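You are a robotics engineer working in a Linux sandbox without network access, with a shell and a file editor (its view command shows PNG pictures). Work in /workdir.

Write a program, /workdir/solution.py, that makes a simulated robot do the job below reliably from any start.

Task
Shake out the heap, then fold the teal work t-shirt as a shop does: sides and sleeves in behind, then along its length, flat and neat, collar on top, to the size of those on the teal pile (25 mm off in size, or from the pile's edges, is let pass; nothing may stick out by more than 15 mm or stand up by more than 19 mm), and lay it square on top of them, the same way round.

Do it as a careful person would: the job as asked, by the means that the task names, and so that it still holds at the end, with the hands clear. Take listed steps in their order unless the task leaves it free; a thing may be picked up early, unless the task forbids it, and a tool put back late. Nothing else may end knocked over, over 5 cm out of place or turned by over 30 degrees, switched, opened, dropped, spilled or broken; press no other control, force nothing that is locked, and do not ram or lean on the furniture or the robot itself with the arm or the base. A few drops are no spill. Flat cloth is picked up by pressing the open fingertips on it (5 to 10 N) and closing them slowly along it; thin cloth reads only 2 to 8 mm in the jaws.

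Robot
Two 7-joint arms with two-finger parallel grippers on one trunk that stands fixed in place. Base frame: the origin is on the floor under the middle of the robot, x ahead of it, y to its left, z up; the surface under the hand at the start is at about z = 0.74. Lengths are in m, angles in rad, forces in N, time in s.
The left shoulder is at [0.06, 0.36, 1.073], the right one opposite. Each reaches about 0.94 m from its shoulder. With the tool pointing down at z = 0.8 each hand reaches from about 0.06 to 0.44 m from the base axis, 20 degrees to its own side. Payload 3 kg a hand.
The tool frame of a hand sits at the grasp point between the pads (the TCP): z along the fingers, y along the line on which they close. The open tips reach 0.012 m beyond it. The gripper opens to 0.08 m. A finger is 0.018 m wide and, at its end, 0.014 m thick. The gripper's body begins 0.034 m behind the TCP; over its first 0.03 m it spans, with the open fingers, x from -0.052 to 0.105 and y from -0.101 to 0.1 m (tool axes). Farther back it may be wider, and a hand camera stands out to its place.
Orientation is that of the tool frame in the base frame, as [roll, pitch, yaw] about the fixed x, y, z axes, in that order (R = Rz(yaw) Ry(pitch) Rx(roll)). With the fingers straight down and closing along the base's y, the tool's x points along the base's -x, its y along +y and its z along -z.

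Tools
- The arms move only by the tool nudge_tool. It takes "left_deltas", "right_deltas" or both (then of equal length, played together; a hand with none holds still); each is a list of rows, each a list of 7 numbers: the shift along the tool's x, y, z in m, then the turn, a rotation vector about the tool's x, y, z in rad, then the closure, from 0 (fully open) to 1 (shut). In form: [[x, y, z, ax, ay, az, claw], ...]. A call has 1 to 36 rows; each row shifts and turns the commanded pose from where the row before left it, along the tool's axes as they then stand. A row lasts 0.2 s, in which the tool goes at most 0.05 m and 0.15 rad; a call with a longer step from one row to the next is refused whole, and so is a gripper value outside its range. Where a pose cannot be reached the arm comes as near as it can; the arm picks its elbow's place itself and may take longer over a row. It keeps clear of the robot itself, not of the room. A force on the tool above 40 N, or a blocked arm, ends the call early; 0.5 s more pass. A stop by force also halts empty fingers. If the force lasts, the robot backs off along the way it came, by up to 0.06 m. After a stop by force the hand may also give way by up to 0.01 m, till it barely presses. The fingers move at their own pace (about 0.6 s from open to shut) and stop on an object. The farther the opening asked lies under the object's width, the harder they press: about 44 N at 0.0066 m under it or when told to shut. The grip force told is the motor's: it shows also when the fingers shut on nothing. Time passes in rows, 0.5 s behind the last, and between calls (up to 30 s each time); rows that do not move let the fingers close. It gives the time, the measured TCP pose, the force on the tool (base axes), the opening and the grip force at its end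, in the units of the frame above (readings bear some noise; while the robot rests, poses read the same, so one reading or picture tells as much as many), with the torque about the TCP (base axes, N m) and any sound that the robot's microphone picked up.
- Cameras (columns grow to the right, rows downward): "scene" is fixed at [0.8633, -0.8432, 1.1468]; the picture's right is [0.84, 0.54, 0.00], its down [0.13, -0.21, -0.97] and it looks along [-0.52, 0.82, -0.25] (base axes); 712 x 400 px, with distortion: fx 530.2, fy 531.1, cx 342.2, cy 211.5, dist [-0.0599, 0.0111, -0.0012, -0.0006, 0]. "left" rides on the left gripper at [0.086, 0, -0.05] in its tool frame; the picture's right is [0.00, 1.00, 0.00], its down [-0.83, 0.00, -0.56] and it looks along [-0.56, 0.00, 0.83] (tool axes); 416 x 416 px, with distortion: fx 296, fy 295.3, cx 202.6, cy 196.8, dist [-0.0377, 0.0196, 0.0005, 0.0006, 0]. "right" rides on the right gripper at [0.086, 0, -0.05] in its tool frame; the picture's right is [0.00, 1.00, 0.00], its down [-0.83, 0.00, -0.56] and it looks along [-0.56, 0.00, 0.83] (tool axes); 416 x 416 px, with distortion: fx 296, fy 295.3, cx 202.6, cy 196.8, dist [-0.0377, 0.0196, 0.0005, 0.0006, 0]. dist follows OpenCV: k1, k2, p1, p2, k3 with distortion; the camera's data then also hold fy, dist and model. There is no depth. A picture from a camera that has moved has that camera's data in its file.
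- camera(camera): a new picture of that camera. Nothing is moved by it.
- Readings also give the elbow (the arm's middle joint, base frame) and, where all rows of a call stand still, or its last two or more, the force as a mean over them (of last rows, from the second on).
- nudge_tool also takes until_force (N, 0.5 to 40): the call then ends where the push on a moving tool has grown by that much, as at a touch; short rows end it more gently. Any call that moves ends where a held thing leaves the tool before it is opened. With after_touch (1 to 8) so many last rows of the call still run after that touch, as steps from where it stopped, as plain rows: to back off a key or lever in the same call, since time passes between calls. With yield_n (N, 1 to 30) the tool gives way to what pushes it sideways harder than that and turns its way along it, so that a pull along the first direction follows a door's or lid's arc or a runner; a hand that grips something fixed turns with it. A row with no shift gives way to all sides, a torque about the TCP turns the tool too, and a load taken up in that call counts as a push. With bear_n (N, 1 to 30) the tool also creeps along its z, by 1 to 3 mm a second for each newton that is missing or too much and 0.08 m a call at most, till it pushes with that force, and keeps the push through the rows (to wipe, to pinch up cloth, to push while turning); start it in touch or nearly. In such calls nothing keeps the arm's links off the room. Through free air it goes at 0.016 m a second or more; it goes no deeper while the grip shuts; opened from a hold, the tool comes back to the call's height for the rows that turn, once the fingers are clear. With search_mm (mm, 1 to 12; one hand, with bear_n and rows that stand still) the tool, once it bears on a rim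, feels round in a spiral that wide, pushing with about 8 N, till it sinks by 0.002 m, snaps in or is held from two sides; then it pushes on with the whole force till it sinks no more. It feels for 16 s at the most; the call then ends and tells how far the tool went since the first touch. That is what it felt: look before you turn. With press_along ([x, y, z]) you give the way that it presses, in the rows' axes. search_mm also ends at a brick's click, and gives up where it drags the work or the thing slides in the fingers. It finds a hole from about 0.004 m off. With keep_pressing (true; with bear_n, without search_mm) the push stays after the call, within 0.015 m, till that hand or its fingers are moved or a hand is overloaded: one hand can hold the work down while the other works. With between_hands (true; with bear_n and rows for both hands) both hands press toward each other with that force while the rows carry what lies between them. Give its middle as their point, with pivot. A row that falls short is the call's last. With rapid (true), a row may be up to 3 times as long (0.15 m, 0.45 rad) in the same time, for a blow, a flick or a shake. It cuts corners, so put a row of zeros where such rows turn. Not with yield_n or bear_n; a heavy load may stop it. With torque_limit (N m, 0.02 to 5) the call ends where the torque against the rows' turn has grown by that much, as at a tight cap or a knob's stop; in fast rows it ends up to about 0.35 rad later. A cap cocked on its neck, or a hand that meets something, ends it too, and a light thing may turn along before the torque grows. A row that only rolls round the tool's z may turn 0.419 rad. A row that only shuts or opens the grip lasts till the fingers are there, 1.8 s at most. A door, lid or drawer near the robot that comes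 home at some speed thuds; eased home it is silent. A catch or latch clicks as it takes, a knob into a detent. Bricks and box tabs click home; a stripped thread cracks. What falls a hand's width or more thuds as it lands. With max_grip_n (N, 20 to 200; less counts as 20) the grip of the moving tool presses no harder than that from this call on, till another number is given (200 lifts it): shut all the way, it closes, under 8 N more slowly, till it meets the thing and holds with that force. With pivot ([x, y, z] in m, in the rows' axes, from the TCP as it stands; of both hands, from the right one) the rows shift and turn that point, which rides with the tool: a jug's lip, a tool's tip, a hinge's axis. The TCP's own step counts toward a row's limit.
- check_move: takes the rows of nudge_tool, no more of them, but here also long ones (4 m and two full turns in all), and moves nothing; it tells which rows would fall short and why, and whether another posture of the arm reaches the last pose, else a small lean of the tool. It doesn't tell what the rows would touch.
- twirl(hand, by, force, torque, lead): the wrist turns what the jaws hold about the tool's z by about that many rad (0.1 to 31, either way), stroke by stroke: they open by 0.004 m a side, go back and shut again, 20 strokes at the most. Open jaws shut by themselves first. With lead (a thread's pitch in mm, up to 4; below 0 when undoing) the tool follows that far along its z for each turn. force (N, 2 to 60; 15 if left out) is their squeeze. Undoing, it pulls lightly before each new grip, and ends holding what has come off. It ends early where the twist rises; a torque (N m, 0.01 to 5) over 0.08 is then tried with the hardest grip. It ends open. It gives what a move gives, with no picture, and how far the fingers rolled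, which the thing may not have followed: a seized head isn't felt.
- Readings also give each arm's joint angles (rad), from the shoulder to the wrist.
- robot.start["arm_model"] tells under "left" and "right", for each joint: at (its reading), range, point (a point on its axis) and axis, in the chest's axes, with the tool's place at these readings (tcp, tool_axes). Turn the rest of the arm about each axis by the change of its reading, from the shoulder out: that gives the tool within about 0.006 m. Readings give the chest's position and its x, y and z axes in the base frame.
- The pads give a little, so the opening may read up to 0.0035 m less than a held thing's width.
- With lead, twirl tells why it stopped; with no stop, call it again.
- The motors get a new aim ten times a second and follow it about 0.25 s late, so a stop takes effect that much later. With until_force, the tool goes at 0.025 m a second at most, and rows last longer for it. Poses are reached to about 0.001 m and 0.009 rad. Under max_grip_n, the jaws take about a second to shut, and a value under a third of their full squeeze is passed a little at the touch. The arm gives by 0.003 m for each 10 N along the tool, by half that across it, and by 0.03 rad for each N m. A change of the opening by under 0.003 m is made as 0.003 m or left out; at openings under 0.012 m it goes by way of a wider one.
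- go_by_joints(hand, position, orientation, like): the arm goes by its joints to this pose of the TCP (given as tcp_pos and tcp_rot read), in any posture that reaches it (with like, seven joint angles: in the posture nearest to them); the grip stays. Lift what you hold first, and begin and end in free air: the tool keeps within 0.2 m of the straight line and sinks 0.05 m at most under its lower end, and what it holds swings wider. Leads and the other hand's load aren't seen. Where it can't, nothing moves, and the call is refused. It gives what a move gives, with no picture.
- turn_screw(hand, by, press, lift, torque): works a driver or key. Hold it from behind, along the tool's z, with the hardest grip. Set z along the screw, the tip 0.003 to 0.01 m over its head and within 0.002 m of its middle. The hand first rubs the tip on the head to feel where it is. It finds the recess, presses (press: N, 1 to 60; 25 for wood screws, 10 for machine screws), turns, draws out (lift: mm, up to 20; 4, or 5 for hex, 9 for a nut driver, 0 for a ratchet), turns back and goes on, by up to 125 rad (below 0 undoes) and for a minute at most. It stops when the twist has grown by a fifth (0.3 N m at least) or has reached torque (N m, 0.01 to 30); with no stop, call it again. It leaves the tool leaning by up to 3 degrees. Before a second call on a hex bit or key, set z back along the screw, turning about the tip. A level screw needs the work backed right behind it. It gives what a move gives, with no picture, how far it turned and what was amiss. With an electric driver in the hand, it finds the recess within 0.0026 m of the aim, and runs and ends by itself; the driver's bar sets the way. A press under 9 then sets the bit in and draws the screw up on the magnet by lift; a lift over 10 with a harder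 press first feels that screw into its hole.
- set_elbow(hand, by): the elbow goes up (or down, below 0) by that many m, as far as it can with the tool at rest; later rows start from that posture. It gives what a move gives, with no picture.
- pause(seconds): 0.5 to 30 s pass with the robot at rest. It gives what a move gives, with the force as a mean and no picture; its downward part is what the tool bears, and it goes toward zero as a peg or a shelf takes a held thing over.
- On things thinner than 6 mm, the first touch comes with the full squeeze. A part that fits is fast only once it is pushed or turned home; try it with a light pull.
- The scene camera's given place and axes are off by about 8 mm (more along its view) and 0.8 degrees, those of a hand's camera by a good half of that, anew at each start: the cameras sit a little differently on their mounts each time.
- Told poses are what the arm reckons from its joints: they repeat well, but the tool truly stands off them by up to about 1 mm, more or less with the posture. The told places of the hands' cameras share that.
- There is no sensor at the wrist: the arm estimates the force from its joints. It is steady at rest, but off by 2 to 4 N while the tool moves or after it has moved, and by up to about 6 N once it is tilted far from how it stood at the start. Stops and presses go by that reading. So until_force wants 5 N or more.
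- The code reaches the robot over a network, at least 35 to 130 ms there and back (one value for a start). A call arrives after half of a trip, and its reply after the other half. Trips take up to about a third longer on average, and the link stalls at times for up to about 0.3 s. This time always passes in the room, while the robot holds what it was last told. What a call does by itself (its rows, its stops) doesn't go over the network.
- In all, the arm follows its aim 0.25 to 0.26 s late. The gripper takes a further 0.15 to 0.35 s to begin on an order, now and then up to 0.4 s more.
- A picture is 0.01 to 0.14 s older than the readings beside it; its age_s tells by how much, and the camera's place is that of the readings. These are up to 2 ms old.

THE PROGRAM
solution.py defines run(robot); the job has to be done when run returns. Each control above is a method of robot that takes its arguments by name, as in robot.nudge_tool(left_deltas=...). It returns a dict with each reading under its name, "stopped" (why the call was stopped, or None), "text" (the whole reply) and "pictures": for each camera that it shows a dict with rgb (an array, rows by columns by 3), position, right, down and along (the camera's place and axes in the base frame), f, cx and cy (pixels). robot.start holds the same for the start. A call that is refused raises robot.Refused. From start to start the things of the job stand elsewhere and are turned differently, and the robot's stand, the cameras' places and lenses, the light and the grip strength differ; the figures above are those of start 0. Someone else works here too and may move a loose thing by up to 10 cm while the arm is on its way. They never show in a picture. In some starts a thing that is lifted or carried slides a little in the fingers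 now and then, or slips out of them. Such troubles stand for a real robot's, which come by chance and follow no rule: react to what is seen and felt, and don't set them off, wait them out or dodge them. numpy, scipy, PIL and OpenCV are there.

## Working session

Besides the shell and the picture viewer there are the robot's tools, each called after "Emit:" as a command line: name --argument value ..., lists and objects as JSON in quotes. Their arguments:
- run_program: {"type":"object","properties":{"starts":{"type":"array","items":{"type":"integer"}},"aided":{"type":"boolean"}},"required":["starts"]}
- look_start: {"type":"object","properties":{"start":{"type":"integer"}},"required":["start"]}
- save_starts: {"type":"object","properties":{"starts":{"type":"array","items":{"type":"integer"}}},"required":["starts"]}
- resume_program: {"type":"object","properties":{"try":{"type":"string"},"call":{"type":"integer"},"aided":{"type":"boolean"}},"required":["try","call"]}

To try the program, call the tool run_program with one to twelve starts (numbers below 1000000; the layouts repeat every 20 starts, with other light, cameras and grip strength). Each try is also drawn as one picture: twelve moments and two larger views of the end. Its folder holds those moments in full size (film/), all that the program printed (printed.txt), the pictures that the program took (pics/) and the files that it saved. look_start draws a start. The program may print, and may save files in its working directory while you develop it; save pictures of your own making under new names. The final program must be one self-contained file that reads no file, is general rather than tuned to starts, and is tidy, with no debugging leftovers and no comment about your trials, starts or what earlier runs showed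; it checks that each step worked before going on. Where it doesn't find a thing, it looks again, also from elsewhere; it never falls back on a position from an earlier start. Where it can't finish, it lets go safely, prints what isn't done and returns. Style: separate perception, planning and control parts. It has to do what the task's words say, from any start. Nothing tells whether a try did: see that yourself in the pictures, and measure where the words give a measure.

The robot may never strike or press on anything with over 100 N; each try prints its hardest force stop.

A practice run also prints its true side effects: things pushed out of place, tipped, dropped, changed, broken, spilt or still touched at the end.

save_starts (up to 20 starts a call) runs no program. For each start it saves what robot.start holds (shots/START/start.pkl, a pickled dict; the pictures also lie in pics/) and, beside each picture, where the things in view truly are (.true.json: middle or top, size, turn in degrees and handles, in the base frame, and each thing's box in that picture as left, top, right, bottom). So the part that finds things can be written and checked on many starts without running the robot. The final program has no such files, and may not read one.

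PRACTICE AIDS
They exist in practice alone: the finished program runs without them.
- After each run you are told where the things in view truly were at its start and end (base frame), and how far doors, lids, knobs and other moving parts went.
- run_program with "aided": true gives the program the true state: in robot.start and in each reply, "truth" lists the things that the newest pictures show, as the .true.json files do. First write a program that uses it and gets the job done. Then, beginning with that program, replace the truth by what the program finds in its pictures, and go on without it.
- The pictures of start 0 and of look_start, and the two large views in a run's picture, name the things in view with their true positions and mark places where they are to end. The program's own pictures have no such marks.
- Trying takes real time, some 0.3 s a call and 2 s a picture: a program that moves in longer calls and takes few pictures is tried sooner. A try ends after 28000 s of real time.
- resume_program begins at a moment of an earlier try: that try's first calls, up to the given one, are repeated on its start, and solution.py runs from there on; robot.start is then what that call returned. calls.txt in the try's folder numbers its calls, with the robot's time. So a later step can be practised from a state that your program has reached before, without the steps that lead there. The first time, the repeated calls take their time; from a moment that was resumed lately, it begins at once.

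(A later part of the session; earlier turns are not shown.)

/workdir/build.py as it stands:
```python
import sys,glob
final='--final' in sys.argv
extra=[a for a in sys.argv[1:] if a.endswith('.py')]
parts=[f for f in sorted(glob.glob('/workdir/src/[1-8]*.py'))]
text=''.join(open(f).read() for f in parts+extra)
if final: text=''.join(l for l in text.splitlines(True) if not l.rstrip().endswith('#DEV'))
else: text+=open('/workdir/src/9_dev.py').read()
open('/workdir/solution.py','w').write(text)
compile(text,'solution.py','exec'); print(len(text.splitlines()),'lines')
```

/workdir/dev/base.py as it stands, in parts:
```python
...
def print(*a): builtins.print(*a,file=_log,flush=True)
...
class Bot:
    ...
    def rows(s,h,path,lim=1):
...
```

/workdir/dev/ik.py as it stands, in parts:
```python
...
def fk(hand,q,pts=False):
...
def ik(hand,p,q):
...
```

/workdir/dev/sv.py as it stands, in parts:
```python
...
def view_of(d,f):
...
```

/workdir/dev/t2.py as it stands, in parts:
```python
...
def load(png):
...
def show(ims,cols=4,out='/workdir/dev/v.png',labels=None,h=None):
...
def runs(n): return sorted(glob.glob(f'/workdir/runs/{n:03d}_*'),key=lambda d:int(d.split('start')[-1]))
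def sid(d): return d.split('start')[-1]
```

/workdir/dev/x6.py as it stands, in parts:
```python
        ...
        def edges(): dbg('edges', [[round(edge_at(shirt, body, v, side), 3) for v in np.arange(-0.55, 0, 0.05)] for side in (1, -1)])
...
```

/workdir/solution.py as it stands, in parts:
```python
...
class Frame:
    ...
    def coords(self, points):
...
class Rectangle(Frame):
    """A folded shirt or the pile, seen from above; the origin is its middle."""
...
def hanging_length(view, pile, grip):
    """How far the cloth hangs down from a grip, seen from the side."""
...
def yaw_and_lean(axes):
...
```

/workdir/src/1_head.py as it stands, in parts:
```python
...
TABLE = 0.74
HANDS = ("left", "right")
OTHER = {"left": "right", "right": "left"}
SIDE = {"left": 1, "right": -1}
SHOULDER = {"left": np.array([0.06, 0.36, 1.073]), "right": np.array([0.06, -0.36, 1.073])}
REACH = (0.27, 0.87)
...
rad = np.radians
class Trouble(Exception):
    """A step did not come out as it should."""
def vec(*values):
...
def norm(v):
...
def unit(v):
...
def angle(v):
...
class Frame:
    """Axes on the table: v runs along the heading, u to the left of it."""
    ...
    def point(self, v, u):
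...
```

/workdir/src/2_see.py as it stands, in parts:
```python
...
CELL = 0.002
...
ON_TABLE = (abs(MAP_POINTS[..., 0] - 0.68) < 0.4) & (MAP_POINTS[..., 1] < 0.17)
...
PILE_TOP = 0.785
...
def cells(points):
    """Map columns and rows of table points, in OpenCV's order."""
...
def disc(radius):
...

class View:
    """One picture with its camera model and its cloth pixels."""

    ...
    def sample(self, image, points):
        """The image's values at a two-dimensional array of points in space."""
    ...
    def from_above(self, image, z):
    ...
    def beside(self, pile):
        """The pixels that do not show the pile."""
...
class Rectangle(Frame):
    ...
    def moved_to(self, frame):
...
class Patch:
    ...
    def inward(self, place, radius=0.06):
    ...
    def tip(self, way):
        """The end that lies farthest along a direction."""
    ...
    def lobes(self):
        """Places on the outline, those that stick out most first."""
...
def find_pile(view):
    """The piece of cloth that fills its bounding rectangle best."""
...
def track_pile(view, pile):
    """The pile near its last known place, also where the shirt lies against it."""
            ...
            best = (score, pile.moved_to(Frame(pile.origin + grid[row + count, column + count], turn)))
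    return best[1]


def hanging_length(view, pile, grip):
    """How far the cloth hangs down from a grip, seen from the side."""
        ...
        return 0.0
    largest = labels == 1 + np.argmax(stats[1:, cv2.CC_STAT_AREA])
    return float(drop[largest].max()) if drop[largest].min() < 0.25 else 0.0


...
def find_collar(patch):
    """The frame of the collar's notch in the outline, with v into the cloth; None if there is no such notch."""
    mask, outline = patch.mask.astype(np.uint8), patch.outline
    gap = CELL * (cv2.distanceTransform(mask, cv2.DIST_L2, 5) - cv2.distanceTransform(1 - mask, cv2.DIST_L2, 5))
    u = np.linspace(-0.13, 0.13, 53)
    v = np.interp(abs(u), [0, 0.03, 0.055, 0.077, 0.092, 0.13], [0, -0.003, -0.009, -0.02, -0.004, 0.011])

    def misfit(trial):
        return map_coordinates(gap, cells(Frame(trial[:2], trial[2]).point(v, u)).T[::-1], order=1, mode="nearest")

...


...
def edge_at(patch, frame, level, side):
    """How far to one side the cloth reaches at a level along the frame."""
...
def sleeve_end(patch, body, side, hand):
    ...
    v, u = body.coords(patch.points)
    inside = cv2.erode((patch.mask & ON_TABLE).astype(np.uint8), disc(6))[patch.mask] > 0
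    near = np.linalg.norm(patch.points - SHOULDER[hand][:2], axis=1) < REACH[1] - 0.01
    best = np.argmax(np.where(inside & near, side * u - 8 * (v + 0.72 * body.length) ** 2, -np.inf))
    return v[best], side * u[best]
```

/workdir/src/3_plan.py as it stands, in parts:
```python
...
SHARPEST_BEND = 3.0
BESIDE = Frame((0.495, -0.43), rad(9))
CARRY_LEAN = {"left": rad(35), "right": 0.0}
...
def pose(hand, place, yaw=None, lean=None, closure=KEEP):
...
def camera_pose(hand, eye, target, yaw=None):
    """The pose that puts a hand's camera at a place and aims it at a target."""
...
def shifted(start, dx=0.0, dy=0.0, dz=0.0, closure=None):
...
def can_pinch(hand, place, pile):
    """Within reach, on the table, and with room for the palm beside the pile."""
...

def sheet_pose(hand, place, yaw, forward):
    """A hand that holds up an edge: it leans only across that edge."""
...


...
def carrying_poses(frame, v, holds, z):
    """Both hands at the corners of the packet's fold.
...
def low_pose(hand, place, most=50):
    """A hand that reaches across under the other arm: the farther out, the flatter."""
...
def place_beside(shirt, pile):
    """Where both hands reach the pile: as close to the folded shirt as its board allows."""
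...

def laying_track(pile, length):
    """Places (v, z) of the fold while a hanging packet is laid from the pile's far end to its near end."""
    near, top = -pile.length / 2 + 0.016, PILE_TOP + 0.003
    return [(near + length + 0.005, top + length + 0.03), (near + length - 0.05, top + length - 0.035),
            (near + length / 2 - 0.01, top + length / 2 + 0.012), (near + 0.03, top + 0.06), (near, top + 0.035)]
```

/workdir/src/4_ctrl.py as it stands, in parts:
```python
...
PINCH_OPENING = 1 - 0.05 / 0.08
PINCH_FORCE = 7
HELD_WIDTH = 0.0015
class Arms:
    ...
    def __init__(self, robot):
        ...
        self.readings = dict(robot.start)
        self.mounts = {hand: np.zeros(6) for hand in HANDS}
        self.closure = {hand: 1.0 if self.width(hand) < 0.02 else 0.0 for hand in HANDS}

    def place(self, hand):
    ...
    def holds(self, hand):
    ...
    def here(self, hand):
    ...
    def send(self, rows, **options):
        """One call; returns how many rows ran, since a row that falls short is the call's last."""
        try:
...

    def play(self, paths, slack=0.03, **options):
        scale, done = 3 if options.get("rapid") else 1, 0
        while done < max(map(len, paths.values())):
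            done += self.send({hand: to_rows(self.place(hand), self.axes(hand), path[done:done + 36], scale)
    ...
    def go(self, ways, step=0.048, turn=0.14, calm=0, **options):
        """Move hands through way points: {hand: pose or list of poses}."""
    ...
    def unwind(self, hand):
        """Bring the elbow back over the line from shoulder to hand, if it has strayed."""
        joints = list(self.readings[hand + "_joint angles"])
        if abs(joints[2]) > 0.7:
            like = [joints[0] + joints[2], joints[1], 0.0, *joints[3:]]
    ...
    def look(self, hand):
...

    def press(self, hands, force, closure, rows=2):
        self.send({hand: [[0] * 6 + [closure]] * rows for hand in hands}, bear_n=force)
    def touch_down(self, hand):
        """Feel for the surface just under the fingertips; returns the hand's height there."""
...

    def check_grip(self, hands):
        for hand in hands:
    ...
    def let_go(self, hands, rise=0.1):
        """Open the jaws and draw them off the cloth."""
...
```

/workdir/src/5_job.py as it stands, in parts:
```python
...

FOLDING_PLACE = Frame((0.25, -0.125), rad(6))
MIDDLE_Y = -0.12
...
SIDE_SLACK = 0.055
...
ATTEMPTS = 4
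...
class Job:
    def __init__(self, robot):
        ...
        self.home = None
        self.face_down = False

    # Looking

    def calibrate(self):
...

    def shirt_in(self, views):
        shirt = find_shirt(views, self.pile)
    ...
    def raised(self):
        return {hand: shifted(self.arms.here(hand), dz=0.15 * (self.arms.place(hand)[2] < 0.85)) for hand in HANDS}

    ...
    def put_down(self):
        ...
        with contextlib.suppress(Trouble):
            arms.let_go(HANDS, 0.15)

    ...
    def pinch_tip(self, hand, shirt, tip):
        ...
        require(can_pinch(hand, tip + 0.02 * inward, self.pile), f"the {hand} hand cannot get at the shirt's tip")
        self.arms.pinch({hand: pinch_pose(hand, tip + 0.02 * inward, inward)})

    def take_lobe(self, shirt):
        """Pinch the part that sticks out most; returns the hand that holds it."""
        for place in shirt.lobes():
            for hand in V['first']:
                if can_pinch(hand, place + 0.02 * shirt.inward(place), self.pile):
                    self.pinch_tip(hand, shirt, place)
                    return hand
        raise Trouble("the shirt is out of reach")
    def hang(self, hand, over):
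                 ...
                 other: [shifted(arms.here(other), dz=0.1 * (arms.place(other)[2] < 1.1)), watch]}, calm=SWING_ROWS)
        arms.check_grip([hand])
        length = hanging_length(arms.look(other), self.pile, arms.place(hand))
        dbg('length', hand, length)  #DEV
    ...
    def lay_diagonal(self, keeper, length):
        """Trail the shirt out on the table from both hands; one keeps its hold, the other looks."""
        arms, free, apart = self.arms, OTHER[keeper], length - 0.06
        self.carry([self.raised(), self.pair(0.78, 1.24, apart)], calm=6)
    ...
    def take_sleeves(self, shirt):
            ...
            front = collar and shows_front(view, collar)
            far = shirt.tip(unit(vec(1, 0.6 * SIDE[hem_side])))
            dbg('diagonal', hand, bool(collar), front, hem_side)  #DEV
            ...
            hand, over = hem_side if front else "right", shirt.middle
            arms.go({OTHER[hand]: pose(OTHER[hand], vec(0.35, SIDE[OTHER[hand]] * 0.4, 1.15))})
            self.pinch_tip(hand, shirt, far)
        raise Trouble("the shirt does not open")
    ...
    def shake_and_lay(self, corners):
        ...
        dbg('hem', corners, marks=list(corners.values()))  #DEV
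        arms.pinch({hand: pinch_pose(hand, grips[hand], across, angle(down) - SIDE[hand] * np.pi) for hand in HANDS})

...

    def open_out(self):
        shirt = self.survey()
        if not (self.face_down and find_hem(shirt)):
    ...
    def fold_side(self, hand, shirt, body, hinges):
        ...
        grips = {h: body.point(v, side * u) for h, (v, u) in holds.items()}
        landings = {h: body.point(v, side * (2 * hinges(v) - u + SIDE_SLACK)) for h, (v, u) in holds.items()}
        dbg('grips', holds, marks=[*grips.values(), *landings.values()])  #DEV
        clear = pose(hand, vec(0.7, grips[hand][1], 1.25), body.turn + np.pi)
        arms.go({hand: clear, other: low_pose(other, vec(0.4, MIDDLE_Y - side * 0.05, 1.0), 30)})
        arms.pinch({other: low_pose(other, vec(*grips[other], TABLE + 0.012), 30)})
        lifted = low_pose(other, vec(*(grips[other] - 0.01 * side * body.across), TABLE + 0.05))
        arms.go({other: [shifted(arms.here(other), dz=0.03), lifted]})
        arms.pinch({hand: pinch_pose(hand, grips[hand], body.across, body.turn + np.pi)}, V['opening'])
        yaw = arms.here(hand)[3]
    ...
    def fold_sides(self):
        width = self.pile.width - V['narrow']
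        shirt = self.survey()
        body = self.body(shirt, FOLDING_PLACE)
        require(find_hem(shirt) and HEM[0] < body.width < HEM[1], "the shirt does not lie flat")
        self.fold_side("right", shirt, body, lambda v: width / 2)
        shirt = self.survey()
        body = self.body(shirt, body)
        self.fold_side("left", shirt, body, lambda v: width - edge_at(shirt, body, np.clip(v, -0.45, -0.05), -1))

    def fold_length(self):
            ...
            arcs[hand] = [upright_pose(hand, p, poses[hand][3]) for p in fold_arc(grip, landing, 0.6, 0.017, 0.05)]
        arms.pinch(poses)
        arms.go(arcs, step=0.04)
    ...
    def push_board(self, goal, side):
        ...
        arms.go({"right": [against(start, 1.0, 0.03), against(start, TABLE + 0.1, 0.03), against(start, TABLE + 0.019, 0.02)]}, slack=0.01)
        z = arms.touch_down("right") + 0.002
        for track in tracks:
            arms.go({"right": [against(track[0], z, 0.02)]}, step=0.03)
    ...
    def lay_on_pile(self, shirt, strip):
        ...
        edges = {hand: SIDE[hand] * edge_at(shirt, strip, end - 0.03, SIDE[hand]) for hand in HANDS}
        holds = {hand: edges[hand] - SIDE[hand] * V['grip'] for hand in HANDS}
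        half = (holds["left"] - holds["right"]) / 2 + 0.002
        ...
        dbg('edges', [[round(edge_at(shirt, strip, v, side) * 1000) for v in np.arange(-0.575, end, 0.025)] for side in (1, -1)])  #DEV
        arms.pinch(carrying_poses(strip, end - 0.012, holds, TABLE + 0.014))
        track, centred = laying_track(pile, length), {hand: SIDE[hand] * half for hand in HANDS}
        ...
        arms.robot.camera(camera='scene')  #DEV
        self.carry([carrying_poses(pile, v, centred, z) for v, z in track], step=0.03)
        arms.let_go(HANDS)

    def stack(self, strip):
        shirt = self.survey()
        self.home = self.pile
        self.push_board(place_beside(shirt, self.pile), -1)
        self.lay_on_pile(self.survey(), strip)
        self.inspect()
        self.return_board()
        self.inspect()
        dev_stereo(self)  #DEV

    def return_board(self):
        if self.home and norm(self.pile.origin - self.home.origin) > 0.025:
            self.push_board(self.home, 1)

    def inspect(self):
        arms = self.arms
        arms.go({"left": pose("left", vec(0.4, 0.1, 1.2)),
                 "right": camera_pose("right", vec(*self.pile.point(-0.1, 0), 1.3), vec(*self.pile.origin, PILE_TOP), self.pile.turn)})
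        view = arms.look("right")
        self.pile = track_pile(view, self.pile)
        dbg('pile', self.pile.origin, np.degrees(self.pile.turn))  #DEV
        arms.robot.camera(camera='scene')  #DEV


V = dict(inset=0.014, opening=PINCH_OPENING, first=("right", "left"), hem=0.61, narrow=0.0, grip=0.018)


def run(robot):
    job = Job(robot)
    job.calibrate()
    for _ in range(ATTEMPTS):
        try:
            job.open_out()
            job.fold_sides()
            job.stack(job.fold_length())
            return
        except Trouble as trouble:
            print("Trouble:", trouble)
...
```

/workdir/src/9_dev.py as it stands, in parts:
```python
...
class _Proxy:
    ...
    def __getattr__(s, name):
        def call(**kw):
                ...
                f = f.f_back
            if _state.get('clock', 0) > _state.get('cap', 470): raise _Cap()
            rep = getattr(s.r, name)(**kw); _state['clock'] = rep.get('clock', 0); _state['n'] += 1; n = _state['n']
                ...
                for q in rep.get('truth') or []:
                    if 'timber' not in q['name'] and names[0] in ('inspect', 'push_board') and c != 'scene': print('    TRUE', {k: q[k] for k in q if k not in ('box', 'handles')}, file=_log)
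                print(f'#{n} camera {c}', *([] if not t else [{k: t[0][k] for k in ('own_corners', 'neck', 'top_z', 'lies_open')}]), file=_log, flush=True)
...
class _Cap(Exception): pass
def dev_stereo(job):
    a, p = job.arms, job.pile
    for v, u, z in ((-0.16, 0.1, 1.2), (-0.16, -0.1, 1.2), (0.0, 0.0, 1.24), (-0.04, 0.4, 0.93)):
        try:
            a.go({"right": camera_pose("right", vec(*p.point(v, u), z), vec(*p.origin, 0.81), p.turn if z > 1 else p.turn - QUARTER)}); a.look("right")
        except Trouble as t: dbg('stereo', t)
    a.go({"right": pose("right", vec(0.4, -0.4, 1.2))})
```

```bash
cd /workdir; rm -rf src_old3; cp -r src src_old3; python3 - <<'E'
import re
def sub(f,a,b,n=1):
    s=open(f).read(); assert s.count(a)>=1,(f,a); open(f,'w').write(s.replace(a,b) if n==0 else s.replace(a,b,n))
S='src/2_see.py'
sub(S,'''class View:''','''def edge_gap(mask):
    """A function that tells how far table points lie inside the outline of a mask."""
    mask = mask.astype(np.uint8)
    gap = CELL * (cv2.distanceTransform(mask, cv2.DIST_L2, 5) - cv2.distanceTransform(1 - mask, cv2.DIST_L2, 5))
    return lambda points: map_coordinates(gap, cells(points).T[::-1], order=1, mode="nearest")


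class View:''')
sub(S,'''    mask, outline = patch.mask.astype(np.uint8), patch.outline
    gap = CELL * (cv2.distanceTransform(mask, cv2.DIST_L2, 5) - cv2.distanceTransform(1 - mask, cv2.DIST_L2, 5))
''','''    gap, outline = edge_gap(patch.mask), patch.outline
''')
sub(S,'''map_coordinates(gap, cells(Frame(trial[:2], trial[2]).point(v, u)).T[::-1], order=1, mode="nearest")''','''gap(Frame(trial[:2], trial[2]).point(v, u))''')
sub(S,'''    return best[1]


def hanging''','''    return fit_edges(view, best[1])


def fit_edges(view, pile):
    """The pile set exactly on its three straight edges."""
    gap, share = edge_gap(view.from_above(view.cloth, PILE_TOP) > 0.5), np.linspace(-0.4, 0.4, 15)
    v = pile.length * np.concatenate([share - 0.04, share - 0.04, np.full(15, -0.5)])
    u = pile.width * np.concatenate([np.full(15, 0.5), np.full(15, -0.5), share])
    start = vec(*pile.origin, pile.turn)
    fit = least_squares(lambda step: gap(Frame(start[:2] + step[:2], start[2] + step[2]).point(v, u)), np.full(3, 1e-3),
                        bounds=(-vec(0.02, 0.02, 0.07), vec(0.02, 0.02, 0.07)), loss="cauchy", f_scale=0.004, diff_step=0.2)
    return pile.moved_to(Frame(start[:2] + fit.x[:2], start[2] + fit.x[2]))


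def hanging''')
sub(S,'''    largest = labels == 1 + np.argmax(stats[1:, cv2.CC_STAT_AREA])
    return float(drop[largest].max()) if drop[largest].min() < 0.25 else 0.0
''','''    rows, columns = np.nonzero(labels == 1 + np.argmax(stats[1:, cv2.CC_STAT_AREA]))
    if drop[rows.min(), 0] > 0.25:
        return 0.0
    unsure = view.sample(view.cloth | ~view.beside(pile), sheet) > 0.5
    below = unsure[rows.max():, columns[rows > rows.max() - 3]].any(1)
    return float(drop[rows.max() + np.argmin(np.append(below, False)) - 1, 0])
''')
sub(S,'''    inside = cv2.erode((patch.mask & ON_TABLE).astype(np.uint8), disc(6))[patch.mask] > 0
    near = np.linalg.norm(patch.points - SHOULDER[hand][:2], axis=1) < REACH[1] - 0.01
    best = np.argmax(np.where(inside & near, side * u - 8 * (v + 0.72 * body.length) ** 2, -np.inf))
''','''    inside = ((cv2.erode(patch.mask.astype(np.uint8), disc(8)) > 0) & ON_TABLE)[patch.mask]
    near = np.linalg.norm(patch.points - SHOULDER[hand][:2], axis=1) < REACH[1] - 0.01
    best = np.argmax(np.where(inside & near, side * u - 2 * (v + 0.82 * body.length) ** 2, -np.inf))
''')
P='src/3_plan.py'
sub(P,'BESIDE = Frame((0.495, -0.43), rad(9))','BESIDE = Frame((0.48, -0.44), rad(9))')
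s=open(P).read(); i=s.index('def laying_track'); open(P,'w').write(s[:i]+'''def laying_track(pile, length):
    """Places (v, z) of the fold while a hanging packet is laid on the pile.

    Its ends are let down behind the pile and drawn up over the far edge, which combs them flat."""
    near, far = -pile.length / 2 + 0.022, pile.length / 2
    low = TABLE + length - V['dump']
    return [(far + 0.075, TABLE + length + 0.09), (far + 0.075, TABLE + length), (far + 0.02, low),
            (far - 0.75 * (low - PILE_TOP), PILE_TOP + 0.08), (near + 0.03, PILE_TOP + 0.055), (near, PILE_TOP + 0.038)]


''')
C='src/4_ctrl.py'
sub(C,'''        short = [int(row) for row in re.findall(r"as far as the arm can: row (\\d+)", reply["text"])]
        ran = min(short, default=max(map(len, rows.values())))
        self.closure.update({hand: r[ran - 1][6] for hand, r in rows.items()})
        if reply.get("stopped") and "until_force" not in options:
            raise Trouble(reply["stopped"])
        return ran
''','''        ends = [int(row) for row in re.findall(r"(?:as far as the arm can:|stopped in) row (\\d+)", reply["text"])]
        ran = max(1, min(ends + [max(map(len, rows.values()))]))
        self.closure.update({hand: r[ran - 1][6] for hand, r in rows.items()})
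        stopped = None if "until_force" in options else reply.get("stopped")
        if stopped and ("force" not in stopped or "back" in stopped or self.jolted):
            raise Trouble(stopped)
        self.jolted = bool(stopped)
        return ran - self.jolted
''')
sub(C,'''"""One call; returns how many rows ran, since a row that falls short is the call's last."""''','''"""One call; returns how many rows ran. A single jolt that leaves no force behind is no reason to give up."""''')
sub(C,'''        self.mounts = {''','''        self.jolted = False
        self.mounts = {''')
sub(C,'if abs(joints[2]) > 0.7:','if abs(joints[2]) > 0.65:')
s=open(C).read(); i=s.index('    def press('); j=s.index('    def check_grip'); open(C,'w').write(s[:i]+'''    def touch_down(self, hands):
        """Press the fingertips on the surface just under them."""
        for _ in range(5):
            self.send({hand: [[0] * 6 + [self.closure[hand]]] * 4 for hand in hands}, bear_n=PINCH_FORCE)
            hands = [hand for hand in hands if self.readings[hand + "_contact_force"][2] < 0.7 * PINCH_FORCE]
            if not hands:
                return
        raise Trouble(f"the {hands[0]} hand does not find the table")

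    def pinch(self, poses, inside, opening=PINCH_OPENING):
        """Press the open fingertips on the cloth and close them along it; a hand that gets none tries farther inside."""
        for _ in range(3):
            self.go({hand: [shifted(p, dz=0.07, closure=opening), shifted(p, dz=0.008, closure=opening)]
                     for hand, p in poses.items()}, slack=0.012)
            self.touch_down(poses)
            self.send({hand: [[0] * 6 + [1]] for hand in poses}, bear_n=PINCH_FORCE)
            poses = {hand: shifted(p, *(0.009 * unit(inside - p[:2]))) for hand, p in poses.items() if not self.holds(hand)}
            if not poses:
                return
            self.let_go(poses, 0.04)
        self.check_grip(poses)

'''+s[j:])
J='src/5_job.py'
sub(J,'FOLDING_PLACE = Frame((0.25, -0.125), rad(6))','FOLDING_PLACE = Frame((0.25, -0.138), rad(7))')
sub(J,'''    def shirt_in(self, views):''','''    def look_at_pile(self, v=0.0, u=0.0, z=1.3):
        """A view of the pile from a place over it."""
        pile = self.pile
        self.arms.go({"left": pose("left", vec(0.4, 0.1, 1.25)),
                      "right": camera_pose("right", vec(*pile.point(v, u), z), vec(*pile.origin, PILE_TOP), pile.turn)})
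        return self.arms.look("right")

    def measure_pile(self):
        """Take the pile's size from straight above, where its sides do not show."""
        self.survey()
        self.pile = find_pile(self.look_at_pile(-0.06)) or self.pile
        dbg('pile size', self.pile.origin, np.degrees(self.pile.turn), self.pile.length, self.pile.width)  #DEV

    def shirt_in(self, views):''')
sub(J,'''shifted(self.arms.here(hand), dz=0.15 * (self.arms.place(hand)[2] < 0.85))''','''shifted(self.arms.here(hand), dz=0.15 * (self.arms.place(hand)[2] < 0.85))''')
sub(J,'''            arms.let_go(HANDS, 0.15)''','''            arms.let_go([hand for hand in HANDS if arms.holds(hand) or arms.place(hand)[2] < 1.0], 0.15)''')
sub(C,'''        while done < max(map(len, paths.values())):''','''        while done < max(map(len, paths.values()), default=0):''')
sub(J,'''inward, inward)})''','''inward, inward)}, tip + 0.1 * inward)''')
sub(J,'''        for place in shirt.lobes():
            for hand in V['first']:
                if can_pinch(hand, place + 0.02 * shirt.inward(place), self.pile):
''','''        for place in shirt.lobes():
            for hand in ("right", "left"):
                if can_pinch(hand, place + 0.02 * shirt.inward(place), self.pile) and norm(place - self.last_lobe) > 0.03:
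                    self.last_lobe = place
''')
sub(J,'''        self.face_down = False

    # Looking''','''        self.face_down = False
        self.last_lobe = vec(0, 0)

    # Looking''')
sub(J,'''        arms.check_grip([hand])
        length = hanging''','''        arms.check_grip([hand])
        length = hanging''')
sub(J,'OTHER[keeper], length - 0.06','OTHER[keeper], min(length - 0.08, 0.66)')
sub(J,'far = shirt.tip(unit(vec(1, 0.6 * SIDE[hem_side])))','far = shirt.tip(unit(vec(1, SIDE[hem_side] * (0.6 if collar else 0.3))))')
sub(J,'''            arms.go({OTHER[hand]: pose(OTHER[hand], vec(0.35, SIDE[OTHER[hand]] * 0.4, 1.15))})
''','''            arms.go({OTHER[hand]: pose(OTHER[hand], vec(0.42, SIDE[OTHER[hand]] * 0.4, 1.15))})
            arms.unwind(OTHER[hand])
''')
sub(J,'''angle(down) - SIDE[hand] * np.pi) for hand in HANDS})''','''angle(down) - SIDE[hand] * np.pi) for hand in HANDS},
                   (grips["left"] + grips["right"]) / 2 - 0.2 * down)''')
sub(J,'''    def open_out(self):
        shirt = self.survey()''','''    def open_out(self):
        shirt = self.survey()''')
sub(J,'''        landings = {h: body.point(v, side * (2 * hinges(v) - u + SIDE_SLACK)) for h, (v, u) in holds.items()}''','''        landings = {h: body.point(v, side * (2 * hinges(v) - u + (SIDE_SLACK if h == hand else V['sleeve']))) for h, (v, u) in holds.items()}''')
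sub(J,'''vec(0.4, MIDDLE_Y - side * 0.05, 1.0), 30)})
        arms.pinch({other: low_pose(other, vec(*grips[other], TABLE + 0.012), 30)})''','''vec(0.45, MIDDLE_Y, 1.0), 30)})
        arms.unwind(other)
        arms.pinch({other: low_pose(other, vec(*grips[other], TABLE + 0.012), 30)}, body.point(-0.5, 0), NARROW_OPENING)''')
sub(J,'''body.turn + np.pi)}, V['opening'])''','''body.turn + np.pi)}, body.point(-0.2, 0), NARROW_OPENING)''')
sub(C,'PINCH_FORCE = 7','NARROW_OPENING = 1 - 0.04 / 0.08\nPINCH_FORCE = 7')
sub(J,'''        width = self.pile.width - V['narrow']
''','''        def half(v):
            return self.pile.width / 2 - 0.003 - V['taper'] * (1 + v / 0.56)

''')
sub(J,'lambda v: width / 2)','half)')
sub(J,'lambda v: width - edge_at(shirt, body, np.clip(v, -0.45, -0.05), -1))','lambda v: 2 * half(v) - edge_at(shirt, body, np.clip(v, -0.5, -0.05), -1))')
sub(J,'        arms.pinch(poses)','        arms.pinch(poses, strip.point(level, 0))')
sub(J,'''        z = arms.touch_down("right") + 0.002
''','''        arms.touch_down(["right"])
        z = arms.place("right")[2] + 0.0032
''')
sub(J,"SIDE[hand] * V['grip']","SIDE[hand] * 0.02")
sub(J,'''holds, TABLE + 0.014))''','''holds, TABLE + 0.014), strip.point(end - 0.2, 0), NARROW_OPENING)''')
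sub(J,'''        self.carry([carrying_poses(pile, v, centred, z) for v, z in track], step=0.03)
''','''        self.carry([carrying_poses(pile, v, centred, z) for v, z in track[:3]], step=0.03)
        arms.robot.camera(camera='scene')  #DEV
        self.carry([carrying_poses(pile, v, centred, z) for v, z in track[3:4]], step=0.03)
        arms.robot.camera(camera='scene')  #DEV
        self.carry([carrying_poses(pile, v, centred, z) for v, z in track[4:]], step=0.03)
''')
s=open(J).read(); i=s.index('    def stack('); open(J,'w').write(s[:i]+'''    def stack(self, strip):
        shirt = self.survey()
        self.home = self.pile
        self.push_board(place_beside(shirt, self.pile), -1)
        self.lay_on_pile(self.survey(), strip)
        dev_stereo(self)  #DEV
        self.return_board()
        self.pile = track_pile(self.look_at_pile(-0.06), self.pile)

    def return_board(self):
        if self.home and norm(self.pile.origin - self.home.origin) > 0.025:
            self.pile = track_pile(self.look_at_pile(-0.06), self.pile)
            self.push_board(self.home, 1)


V = dict(inset=0.016, hem=0.61, sleeve=0.05, taper=0.016, dump=0.08)


def run(robot):
    job = Job(robot)
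    job.calibrate()
    job.measure_pile()
    for _ in range(ATTEMPTS):
        try:
            job.open_out()
            job.fold_sides()
            job.stack(job.fold_length())
            return
        except Trouble as trouble:
            print("Trouble:", trouble)
            dbg('TROUBLE', trouble)  #DEV
            job.put_down()
            if job.home:
                return


''')
D='src/9_dev.py'
sub(D,"names[0] in ('inspect', 'push_board')","names[0] in ('look_at_pile',) and 'dev_stereo' not in names")
s=open(D).read(); i=s.index('def dev_stereo'); open(D,'w').write(s[:i]+'''def dev_stereo(job):
    a, p = job.arms, job.pile
    dbg('laid', pile=(p.origin, p.turn, p.length, p.width))
    for v, u, z in ((-0.1, 0.1, 1.22), (-0.1, -0.1, 1.22), (0.05, 0.0, 1.24)):
        try:
            a.go({"left": pose("left", vec(0.4, 0.1, 1.25)), "right": camera_pose("right", vec(*p.point(v, u), z), vec(*p.origin, 0.81), p.turn)}); a.look("right")
        except Trouble as t: dbg('stereo', t)
    a.robot.camera(camera='scene')
''')
sub(D,"_state.get('cap', 470)","_state.get('cap', 430)")
E
cat > dev/v31.py <<'E'
def vary(rng):
    V['sleeve'] = [0.04, 0.055][rng.integers(2)]
    V['taper'] = [0.012, 0.028][rng.integers(2)]
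    V['dump'] = [0.03, 0.09, 0.15][rng.integers(3)]
E
python3 build.py dev/v31.py; cat dev/t2.py; cat dev/ik.py | head -40
```

```text
1198 lines
import json,glob,os,sys,pickle
for _f in sorted(glob.glob('/workdir/src/[1-8]*.py')): exec(compile(open(_f).read(),_f,'exec'))
np.set_printoptions(precision=3,suppress=True,linewidth=200)
def dbg(*a,**k): pass
def load(png):
    p=json.load(open(png[:-4]+'.json')); p={k:(np.array(v) if isinstance(v,list) else v) for k,v in p.items()}
    p['rgb']=cv2.imread(png)[...,::-1].copy(); return p
def show(ims,cols=4,out='/workdir/dev/v.png',labels=None,h=None):
    if h: ims=[cv2.resize(i,(int(i.shape[1]*h/i.shape[0]),h),interpolation=cv2.INTER_AREA if h<i.shape[0] else cv2.INTER_CUBIC) for i in ims]
    H=max(i.shape[0] for i in ims);W=max(i.shape[1] for i in ims); cols=min(cols,len(ims))
    M=np.zeros((H*((len(ims)+cols-1)//cols),W*cols,3),np.uint8)
    for k,i in enumerate(ims):
        if i.ndim==2: i=np.dstack([i]*3)
        M[k//cols*H:k//cols*H+i.shape[0],k%cols*W:k%cols*W+i.shape[1]]=i
        if labels: cv2.putText(M,str(labels[k]),(k%cols*W+4,k//cols*H+i.shape[0]-6),0,.5,(255,255,0),1,cv2.LINE_AA)
    cv2.imwrite(out,M[...,::-1])
def pk(pat): return [pickle.load(open(f,'rb')) for f in sorted(glob.glob(pat))]
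def top(pic,box=(.2,1.0,-.6,.3),res=.002,z=.745,lines=[],marks=[],grid=True):
    v=pic if isinstance(pic,View) else View(pic); x0,x1,y0,y1=box
    X,Y=np.meshgrid(np.arange(x0,x1,res),np.arange(y0,y1,res),indexing='ij')
    uv=v.project(np.dstack([X,Y,0*X+z])).astype(np.float32)
    im=cv2.remap(v.rgb,uv[...,0],uv[...,1],cv2.INTER_CUBIC)
    px=lambda P:np.round((np.asarray(P)[...,1::-1]-[y0,x0])/res*8).astype(np.int32)
    if grid:
        for x in np.arange(np.ceil(x0*10)/10,x1-res,.1):
            r=int(round((x-x0)/res)); im[r:r+1,::8]=255; cv2.putText(im,'%.1f'%x,(0,r),0,.35,(255,255,0))
        for y in np.arange(np.ceil(y0*10)/10,y1-res,.1):
            c=int(round((y-y0)/res)); im[::8,c:c+1]=255; cv2.putText(im,'%.1f'%y,(c,10),0,.35,(255,255,0))
    for k,l in enumerate(lines): cv2.polylines(im,[px(l)],True,[(255,0,0),(255,255,0),(255,0,255)][k%3],1,cv2.LINE_AA,3)
    for m in marks: cv2.circle(im,tuple(map(int,px(m))),32,(255,0,255),2,cv2.LINE_AA,3)
    return im
def runs(n): return sorted(glob.glob(f'/workdir/runs/{n:03d}_*'),key=lambda d:int(d.split('start')[-1]))
def sid(d): return d.split('start')[-1]
exec(open('/workdir/dev/t2.py').read())
_S=pickle.load(open(sorted(glob.glob('/workdir/shots/*/start.pkl'))[0],'rb')); AM=_S['arm_model']; CH=vec(0,0,1.073)
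def fk(hand,q,pts=False):
    m=AM[hand]; R=np.eye(3); t=np.zeros(3); P=[];A=[]
    for k in range(7):
        p=R@np.array(m['point'][k])+t; a=R@unit(m['axis'][k]); P.append(p+CH); A.append(a)
        r=Rotation.from_rotvec(a*(q[k]-m['at'][k])).as_matrix(); R=r@R; t=r@(t-p)+p
    return R@np.array(m['tcp'])+t+CH, R@np.array(m['tool_axes']).T, np.array(P), np.array(A)
def ik(hand,p,q):
    q=np.array(q,float); lo,hi=np.array(AM[hand]['range']).T; G=tool_axes(p[3],p[4:6])
    for it in range(60):
        x,R,P,A=fk(hand,q); e=np.r_[p[:3]-x,0.3*Rotation.from_matrix(G@R.T).as_rotvec()]
        if norm(e)<2e-4: break
        J=np.c_[np.cross(A,x-P),0.3*A].T; free=np.ones(7)
        for _ in range(2):
            Jf=J*free; dq=Jf.T@np.linalg.solve(Jf@Jf.T+1e-4*np.eye(6),e); free=free*((q+dq>lo)&(q+dq<hi))
        q=np.clip(q+dq*min(1,0.3/max(norm(dq),1e-9)),lo,hi)
    return q,norm(e)
def follow(hand,way,q=None,show=True):
    q=np.array(AM[hand]['at']) if q is None else q; x,R,_,_=fk(hand,q)
    lean=unit(R[:2,2])*np.arccos(np.clip(-R[2,2],-1,1)); lv=tool_axes(0,lean); yaw=np.arctan2(-R[:,0]@lv[:,1],R[:,0]@lv[:,0]); g=azimuth(hand,x)+SIDE[hand]*q[6]
    now=vec(*x,g+wrap(yaw-g),*lean,0); out=[]
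    for w in way:
        worst=0
        for p in interpolate({hand:now},{hand:[w]},.05,.15)[hand]: q,e=ik(hand,p,q); worst=max(worst,e)
        now=np.nan_to_num(w); out.append((q,worst))
        if show: print(hand,w[:3],'yaw %4.0f lean %3.0f'%(np.degrees(w[3]),np.degrees(norm(w[4:6]))),np.round(q,2),'err %.3f'%worst)
    return out
```

```bash
cd /workdir; cat > dev/mock.py <<'E'
# mock.py RUNDIR: dry run of solution.py on stored pictures, with kinematics
import sys,os,glob,pickle,tempfile
RUN=os.path.abspath(sys.argv[1])
exec(open('/workdir/dev/ik.py').read())
class Refused(Exception): pass
class Mock:
    Refused=Refused
    def __init__(s):
        s.q={h:np.array(AM[h]['at'],float) for h in HANDS}; s.p={};s.R={};s.c={h:0 for h in HANDS}; s.t=0; s.F={h:0 for h in HANDS}
        for h in HANDS: s.p[h],s.R[h]=fk(h,s.q[h])[:2]
        s.used={}; s.start=dict(s.read(),pictures={})
    def read(s):
        r=dict(clock=s.t,text='clock: ',stopped=None)
        for h in HANDS: r.update({h+'_tcp_pos':list(s.p[h]),h+'_tcp_rot':list(Rotation.from_matrix(s.R[h]).as_euler('xyz')),h+'_gripper_width':max(.004,.08*(1-s.c[h])),h+'_contact_force':[0,0,s.F[h]],h+'_joint angles':list(s.q[h])})
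        return r
    def nudge_tool(s,left_deltas=None,right_deltas=None,**o):
        n=0
        for h,rows in (('left',left_deltas),('right',right_deltas)):
            if rows is None: continue
            assert 1<=len(rows)<=36 and n in (0,len(rows)); n=len(rows); worst=0
            for r in rows:
                r=np.array(r); assert norm(r[:3])<=.05*(3 if o.get('rapid') else 1) and 0<=r[6]<=1
                s.p[h]=s.p[h]+s.R[h]@r[:3]; s.R[h]=s.R[h]@Rotation.from_rotvec(r[3:6]).as_matrix(); s.c[h]=r[6]
                y,l=yaw_and_lean(s.R[h]); s.q[h],e=ik(h,vec(*s.p[h],y,*l),s.q[h]); worst=max(worst,e)
            if worst>.004:
                f=sys._getframe(1); nm=[]
                while f and len(nm)<7: nm.append(f.f_code.co_name); f=f.f_back
                print('IK',h,round(worst,3),s.p[h],s.q[h],nm[3:])
            s.F[h]=7 if 'bear_n' in o else 0
        s.t+=.2*n+.6; return s.read()
    def go_by_joints(s,hand,position,orientation,like):
        y,l=yaw_and_lean(s.R[hand]); s.q[hand],e=ik(hand,vec(*s.p[hand],y,*l),like); s.t+=2; return s.read()
    def camera(s,camera):
        f=sys._getframe(1)
        while f.f_code.co_name in ('call','look','<listcomp>','<dictcomp>','camera'): f=f.f_back
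        name=f.f_code.co_name; key=(name,camera)
        fs=sorted(glob.glob(f'{RUN}/p*_{name}_{camera}.pkl')) or sorted(glob.glob(f'{RUN}/p*_survey_right.pkl'))[:1]
        k=s.used.get(key,0); s.used[key]=k+1
        if name=='survey' and not glob.glob(f'{RUN}/p*look_at_pile*'): k=max(k-1,0)
        return dict(s.read(),pictures={camera:pickle.load(open(fs[min(k,len(fs)-1)],'rb'))})
os.makedirs('/tmp/mock',exist_ok=True); os.chdir('/tmp/mock'); [os.remove(f) for f in glob.glob('*')]
G={}; exec(compile(open('/workdir/solution.py').read(),'solution.py','exec'),G); m=Mock(); G['run'](m); print('clock',m.t)
E
python3 dev/mock.py runs/030_start20; grep -E "^\s+\*" /tmp/mock/log.txt | cut -c1-200
cat > dev/h1.py <<'E'
exec(open('/workdir/dev/sv.py').read().split("if __name__")[0])
for d in runs(30):
    R=sorted(glob.glob(d+'/p*_survey_right.pkl')); pile=find_pile(view_of(d,R[0])); o=[]
    L=[l for l in open(d+'/log.txt') if '* length left' in l or '* length right' in l]
    for f,l in zip(sorted(glob.glob(d+'/p*_hang_*.pkl')),L):
        o.append('%s %.2f/%.2f'%(l.split()[2][0],float(l.split()[-1]),hanging_length(view_of(d,f),pile,vec(.52,-.14,1.6))))
    print(sid(d),o)
    for f in R[-1:]:
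        t=[q for q in pickle.load(open(f,'rb'))['truth'] if 'folded' in q['name']]
        if t:
            q=max(t,key=lambda q:q['centre'][2]); p=track_pile(view_of(d,f),Rectangle(q['centre'][:2],rad(q['yaw']+90+5),.355,.282)); print('   ',np.array(Frame(q['centre'][:2],rad(q['yaw']+90)).coords(p.origin))*1000,np.degrees(p.turn)-q['yaw']-90,q['centre'])
E
python3 dev/h1.py
```

```text
IK left 0.045 [ 0.861 -0.097  0.772] [ 0.552  1.472 -0.082  0.603  0.129  0.351 -2.949] ['go', 'fold_side', 'fold_sides', 'run']
IK left 0.045 [ 0.861 -0.097  0.772] [ 0.552  1.472 -0.082  0.603  0.129  0.351 -2.949] ['fold_side', 'fold_sides', 'run', 'run']
IK left 0.052 [ 0.863 -0.122  0.872] [ 0.811  1.472 -0.778  0.603  1.007  0.537 -3.161] ['go', 'wipe_off', 'fold_side', 'fold_sides']
IK right 0.032 [ 0.492 -0.735  1.216] [-2.797 -0.853  1.532  1.258  0.45   1.99  -1.103] ['go', 'look_at_pile', 'stack', 'run']
clock 270.2000000000002
  * variant {inset: 0.016, hem: 0.610, sleeve: 0.055, taper: 0.028, dump: 0.090}
  * calib [ 2.262  1.238 -4.697] [-0.03  -0.151 -0.188] [38, 40, 44, 42, 43, 67] [0.266 0.503]
  * calib [ 2.374  1.163 -4.746] [-0.044 -0.154 -0.229] [39, 41, 43, 41, 42, 67] [0.208 0.448]
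  * calib [ 4.031  3.027 -1.185] [ 0.066  0.271 -0.618] [32, 40, 46, 36, 44, 67] [0.153 0.372]
  * calib [ 4.021  2.999 -1.295] [ 0.064  0.273 -0.638] [29, 37, 46, 36, 45, 69] [0.158 0.364]
  * mounts
  * shirt [ 0.496 -0.737] -4.214 0.036
  * pile size [ 0.496 -0.737] -4.214 0.354 0.278
  * shirt [ 0.498 -0.736] -4.683 0.036
  * tip right [ 0.452 -0.368] [0.466 0.885]
  * length right 0.742
  * shirt [ 0.498 -0.736] -4.683 0.097
  * tip left [0.534 0.013] [-0.093 -0.996]
  * shirt [ 0.498 -0.736] -4.683 0.208
  * collar [ 0.609 -0.354  2.276] 2.243
  * neckline 0.081 9
  * diagonal right True True left
  * tip left [ 0.776 -0.003] [-0.829 -0.56 ]
  * apart 0.698
  * unwind left [1.228, 0.195, -0.781, 1.142, 0.428, 2.001, 0.599]
  * shirt [ 0.498 -0.736] -5.319 0.225
  * hem? 0.453 1.023 0.006 0.000
  * hem {left: [0.761 0.13 ], right: [ 0.765 -0.323]}
  * apart 0.481
  * shirt [ 0.497 -0.735] -4.940 0.311
  * body [ 0.888 -0.062] 6.749 0.675 0.466
  * edges [[274, 323, 291, 251, 231, 233, 233, 233, 233, 232, 234, 232], [291, 280, 263, 245, 232, 232, 233, 234, 234, 232, 232, 224]]
  * hem? 0.439 0.978 0.005 0.000
  * grips {left: [-0.564, 0.272], right: [-0.028, 0.208]}
  * shirt [ 0.498 -0.737] -4.633 0.243
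  * body [ 0.884 -0.034] 4.175 0.663 0.375
  * edges [[241, 269, 236, 198, 183, 185, 188, 188, 189, 189, 192, 189], [178, 177, 179, 180, 185, 186, 185, 186, 189, 190, 191, 187]]
  * grips {right: [-0.546, 0.244], left: [-0.028, 0.173]}
  * unwind left [1.545, 0.666, -1.752, 1.073, 1.018, 2.281, 0.315]
  * unwind right [-0.914, -0.211, 0.671, 1.485, 0.030, 2.088, -0.260]
  * shirt [ 0.498 -0.736] -5.344 0.178
  * body [ 0.884 -0.066] 5.281 0.661 0.283
  * edges [[144, 142, 138, 139, 141, 141, 141, 141, 143, 143, 140, 140], [135, 136, 136, 138, 143, 143, 140, 140, 139, 142, 143, 142]]
  * length fold -0.316 -0.105
  * shirt [ 0.499 -0.736] -5.354 0.089
  * push [ 0.499 -0.736] -5.354 [ 0.478 -0.429] 9.000 [95.775, 99.000]
  * shirt [ 0.499 -0.421] 8.474 0.089
  * packet -0.314 {left: 0.142, right: -0.147} 0.366
  * edges [[144, 144, 142, 145, 145, 143, 139, 138, 140, 142, 141], [136, 136, 138, 138, 138, 140, 142, 141, 143, 147, 142]]
  * laid
  * push [ 0.518 -0.441] 5.409 [ 0.499 -0.736] -5.354 [-97.481, -95.354]
20 ['r 0.74/0.74']
22 ['l 0.76/0.76', 'r 0.79/0.71', 'r 0.81/0.81', 'l 0.53/0.53', 'r 0.68/0.72', 'l 0.75/0.75']
23 ['r 0.75/0.75']
24 ['r 0.69/0.74', 'r 0.67/0.68']
25 ['r 0.69/0.69', 'r 0.77/0.77', 'r 0.74/0.75', 'r 0.68/0.75', 'r 0.69/0.70', 'r 0.72/0.72', 'l 0.66/0.66', 'r 0.73/0.73']
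27 ['r 0.69/0.74', 'r 0.72/0.73', 'r 0.71/0.71', 'r 0.70/0.74', 'r 0.71/0.72', 'r 0.74/0.74', 'r 0.79/0.80']
28 ['r 0.70/0.75']
29 ['r 0.69/0.73', 'r 0.71/0.73', 'r 0.70/0.70', 'r 0.70/0.74']
32 ['r 0.67/0.75']
34 ['l 0.76/0.76', 'r 0.68/0.73', 'r 0.73/0.73']
36 ['r 0.75/0.75']
37 ['l 0.78/0.78', 'r 0.71/0.72', 'r 0.75/0.75']
```

```bash
cd /workdir; python3 - <<'E'
def sub(f,a,b,n=1):
    s=open(f).read(); assert s.count(a)>=1,(f,a); open(f,'w').write(s.replace(a,b,n))
P='src/3_plan.py'; J='src/5_job.py'
sub(P,'def sheet_pose(','''def within_reach(hand, place):
    """The nearest place on the table at which a hand can still let go of cloth."""
    offset = place - SHOULDER[hand][:2]
    return SHOULDER[hand][:2] + offset * min(1, (REACH[1] + 0.015) / norm(offset))


def sheet_pose(''')
sub(J,"landings = {h: body.point(v, side * (2 * hinges(v) - u + (SIDE_SLACK if h == hand else V['sleeve']))) for h, (v, u) in holds.items()}",
"landings = {h: within_reach(h, body.point(v, side * (2 * hinges(v) - u + (SIDE_SLACK if h == hand else V['sleeve'])))) for h, (v, u) in holds.items()}")
sub(J,'''            self.pile = track_pile(self.look_at_pile(-0.06), self.pile)
            self.push_board(self.home, 1)''','''            seen = track_pile(self.look_at_pile(-0.06), self.pile)
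            if norm(seen.origin - self.pile.origin) > 0.025:
                self.pile = seen
            self.push_board(self.home, 1)''')
E
python3 build.py dev/v31.py; python3 dev/mock.py runs/030_start23
cat > dev/h1.py <<'E'
exec(open('/workdir/dev/sv.py').read().split("if __name__")[0])
for d in runs(30):
    R=sorted(glob.glob(d+'/p*_survey_right.pkl')); I=sorted(glob.glob(d+'/p*_inspect_right.pkl'))
    if not I: continue
    t=[q for q in pickle.load(open(I[0],'rb'))['truth'] if 'folded' in q['name']]
    for q in t:
        p=track_pile(view_of(d,R[-1]),Rectangle(q['centre'][:2],rad(q['yaw']+90+5),.355,.28)); print(sid(d),np.array(Frame(q['centre'][:2],rad(q['yaw']+90)).coords(p.origin))*1000,np.degrees(p.turn)-q['yaw']-90,q['centre'])
E
python3 dev/h1.py
```

```text
1206 lines
IK left 0.007 [ 0.83  -0.104  0.872] [ 0.545  1.638 -0.022  0.132 -0.003  0.676 -2.861] ['go', 'wipe_off', 'fold_side', 'fold_sides']
IK left 0.062 [0.7   0.139 1.25 ] [ 0.428  0.994 -1.661  0.132  1.58   2.073 -2.803] ['go', 'fold_side', 'fold_sides', 'run']
IK left 0.032 [0.47  0.011 1.35 ] [ 0.667  0.766 -1.298  0.132  1.578  2.499  0.789] ['go', 'survey', 'fold_length', 'run']
IK left 0.07 [0.77  0.043 0.76 ] [ 0.5    1.72  -1.565  0.132  1.584  1.439 -1.1  ] ['go', 'pinch', 'fold_length', 'run']
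IK left 0.01 [0.77  0.043 0.76 ] [ 0.5    1.72  -1.563  0.132  1.582  1.439 -1.1  ] ['pinch', 'fold_length', 'run', 'run']
IK left 0.01 [0.77  0.043 0.76 ] [ 0.5    1.72  -1.563  0.132  1.582  1.439 -1.1  ] ['fold_length', 'run', 'run', '<module>']
IK left 0.253 [0.38  0.002 0.79 ] [ 0.922  1.69  -1.594  0.132  1.581  1.961 -0.682] ['go', 'fold_length', 'run', 'run']
IK left 0.256 [0.38  0.002 0.89 ] [ 0.922  1.493 -1.622  0.132  1.581  2.157 -0.687] ['let_go', 'fold_length', 'run', 'run']
IK left 0.247 [0.47  0.011 1.35 ] [ 0.667  0.766 -1.298  0.132  1.579  2.499  0.789] ['go', 'survey', 'stack', 'run']
IK left 0.027 [0.47  0.011 1.35 ] [ 0.667  0.765 -1.297  0.132  1.578  2.499  0.789] ['go', 'survey', 'stack', 'run']
IK left 0.42 [0.557 0.023 0.762] [ 0.454  1.116  0.008  0.132  0.301  2.109 -1.006] ['go', 'pinch', 'lay_on_pile', 'stack']
IK left 0.42 [0.557 0.023 0.762] [ 0.454  1.116  0.008  0.132  0.301  2.109 -1.006] ['pinch', 'lay_on_pile', 'stack', 'run']
IK left 0.42 [0.557 0.023 0.762] [ 0.454  1.116  0.008  0.132  0.301  2.109 -1.006] ['lay_on_pile', 'stack', 'run', 'run']
IK left 0.415 [ 0.737 -0.267  1.224] [ 0.98   1.392 -1.812  0.34   1.588  0.678 -1.09 ] ['go', 'carry', 'lay_on_pile', 'stack']
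IK left 0.106 [ 0.478 -0.304  0.865] [ 0.96   1.512 -0.148  0.126  0.452  1.165 -0.588] ['go', 'carry', 'lay_on_pile', 'stack']
IK left 0.163 [ 0.329 -0.326  0.823] [ 1.174  1.512 -0.211  0.126  0.38   1.241 -0.338] ['go', 'carry', 'lay_on_pile', 'stack']
IK left 0.162 [ 0.329 -0.326  0.923] [ 1.219  1.512 -0.987  0.126  1.184  1.218 -0.371] ['let_go', 'lay_on_pile', 'stack', 'run']
IK left 0.199 [0.4  0.1  1.25] [ 0.766  0.795 -1.724  0.126  1.565  2.638 -0.089] ['go', 'dev_stereo', 'stack', 'run']
IK left 0.165 [0.4  0.1  1.25] [ 0.766  0.795 -1.724  0.126  1.565  2.638 -0.089] ['go', 'dev_stereo', 'stack', 'run']
IK left 0.165 [0.4  0.1  1.25] [ 0.766  0.795 -1.724  0.126  1.565  2.638 -0.089] ['go', 'dev_stereo', 'stack', 'run']
IK left 0.165 [0.4  0.1  1.25] [ 0.766  0.795 -1.724  0.126  1.565  2.638 -0.089] ['go', 'look_at_pile', 'return_board', 'stack']
IK left 0.165 [0.4  0.1  1.25] [ 0.766  0.795 -1.724  0.126  1.565  2.638 -0.089] ['go', 'look_at_pile', 'stack', 'run']
clock 270.8000000000002
20 [-2.567 -0.477] -1.7740798922040852 [0.502, -0.419, 0.778]
23 [-4.02  -0.168] -1.8513966873712917 [0.505, -0.427, 0.778]
28 [-5.659  0.591] -0.9352763081234059 [0.497, -0.441, 0.778]
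32 [-3.691  0.309] -2.1146762482594568 [0.505, -0.426, 0.778]
34 [-5.416  1.228] -1.1523666384815954 [0.509, -0.416, 0.778]
36 [-5.796 -0.535] -1.8677843786683326 [0.505, -0.423, 0.778]
```

```bash
cd /workdir; sed -i 's/(REACH\[1\] + 0.015) \/ norm(offset)/(REACH[1] + 0.005) \/ norm(offset)/' src/3_plan.py; python3 build.py dev/v31.py; python3 dev/mock.py runs/030_start23 | head -5
```

```text
1206 lines
clock 264.8000000000002
```

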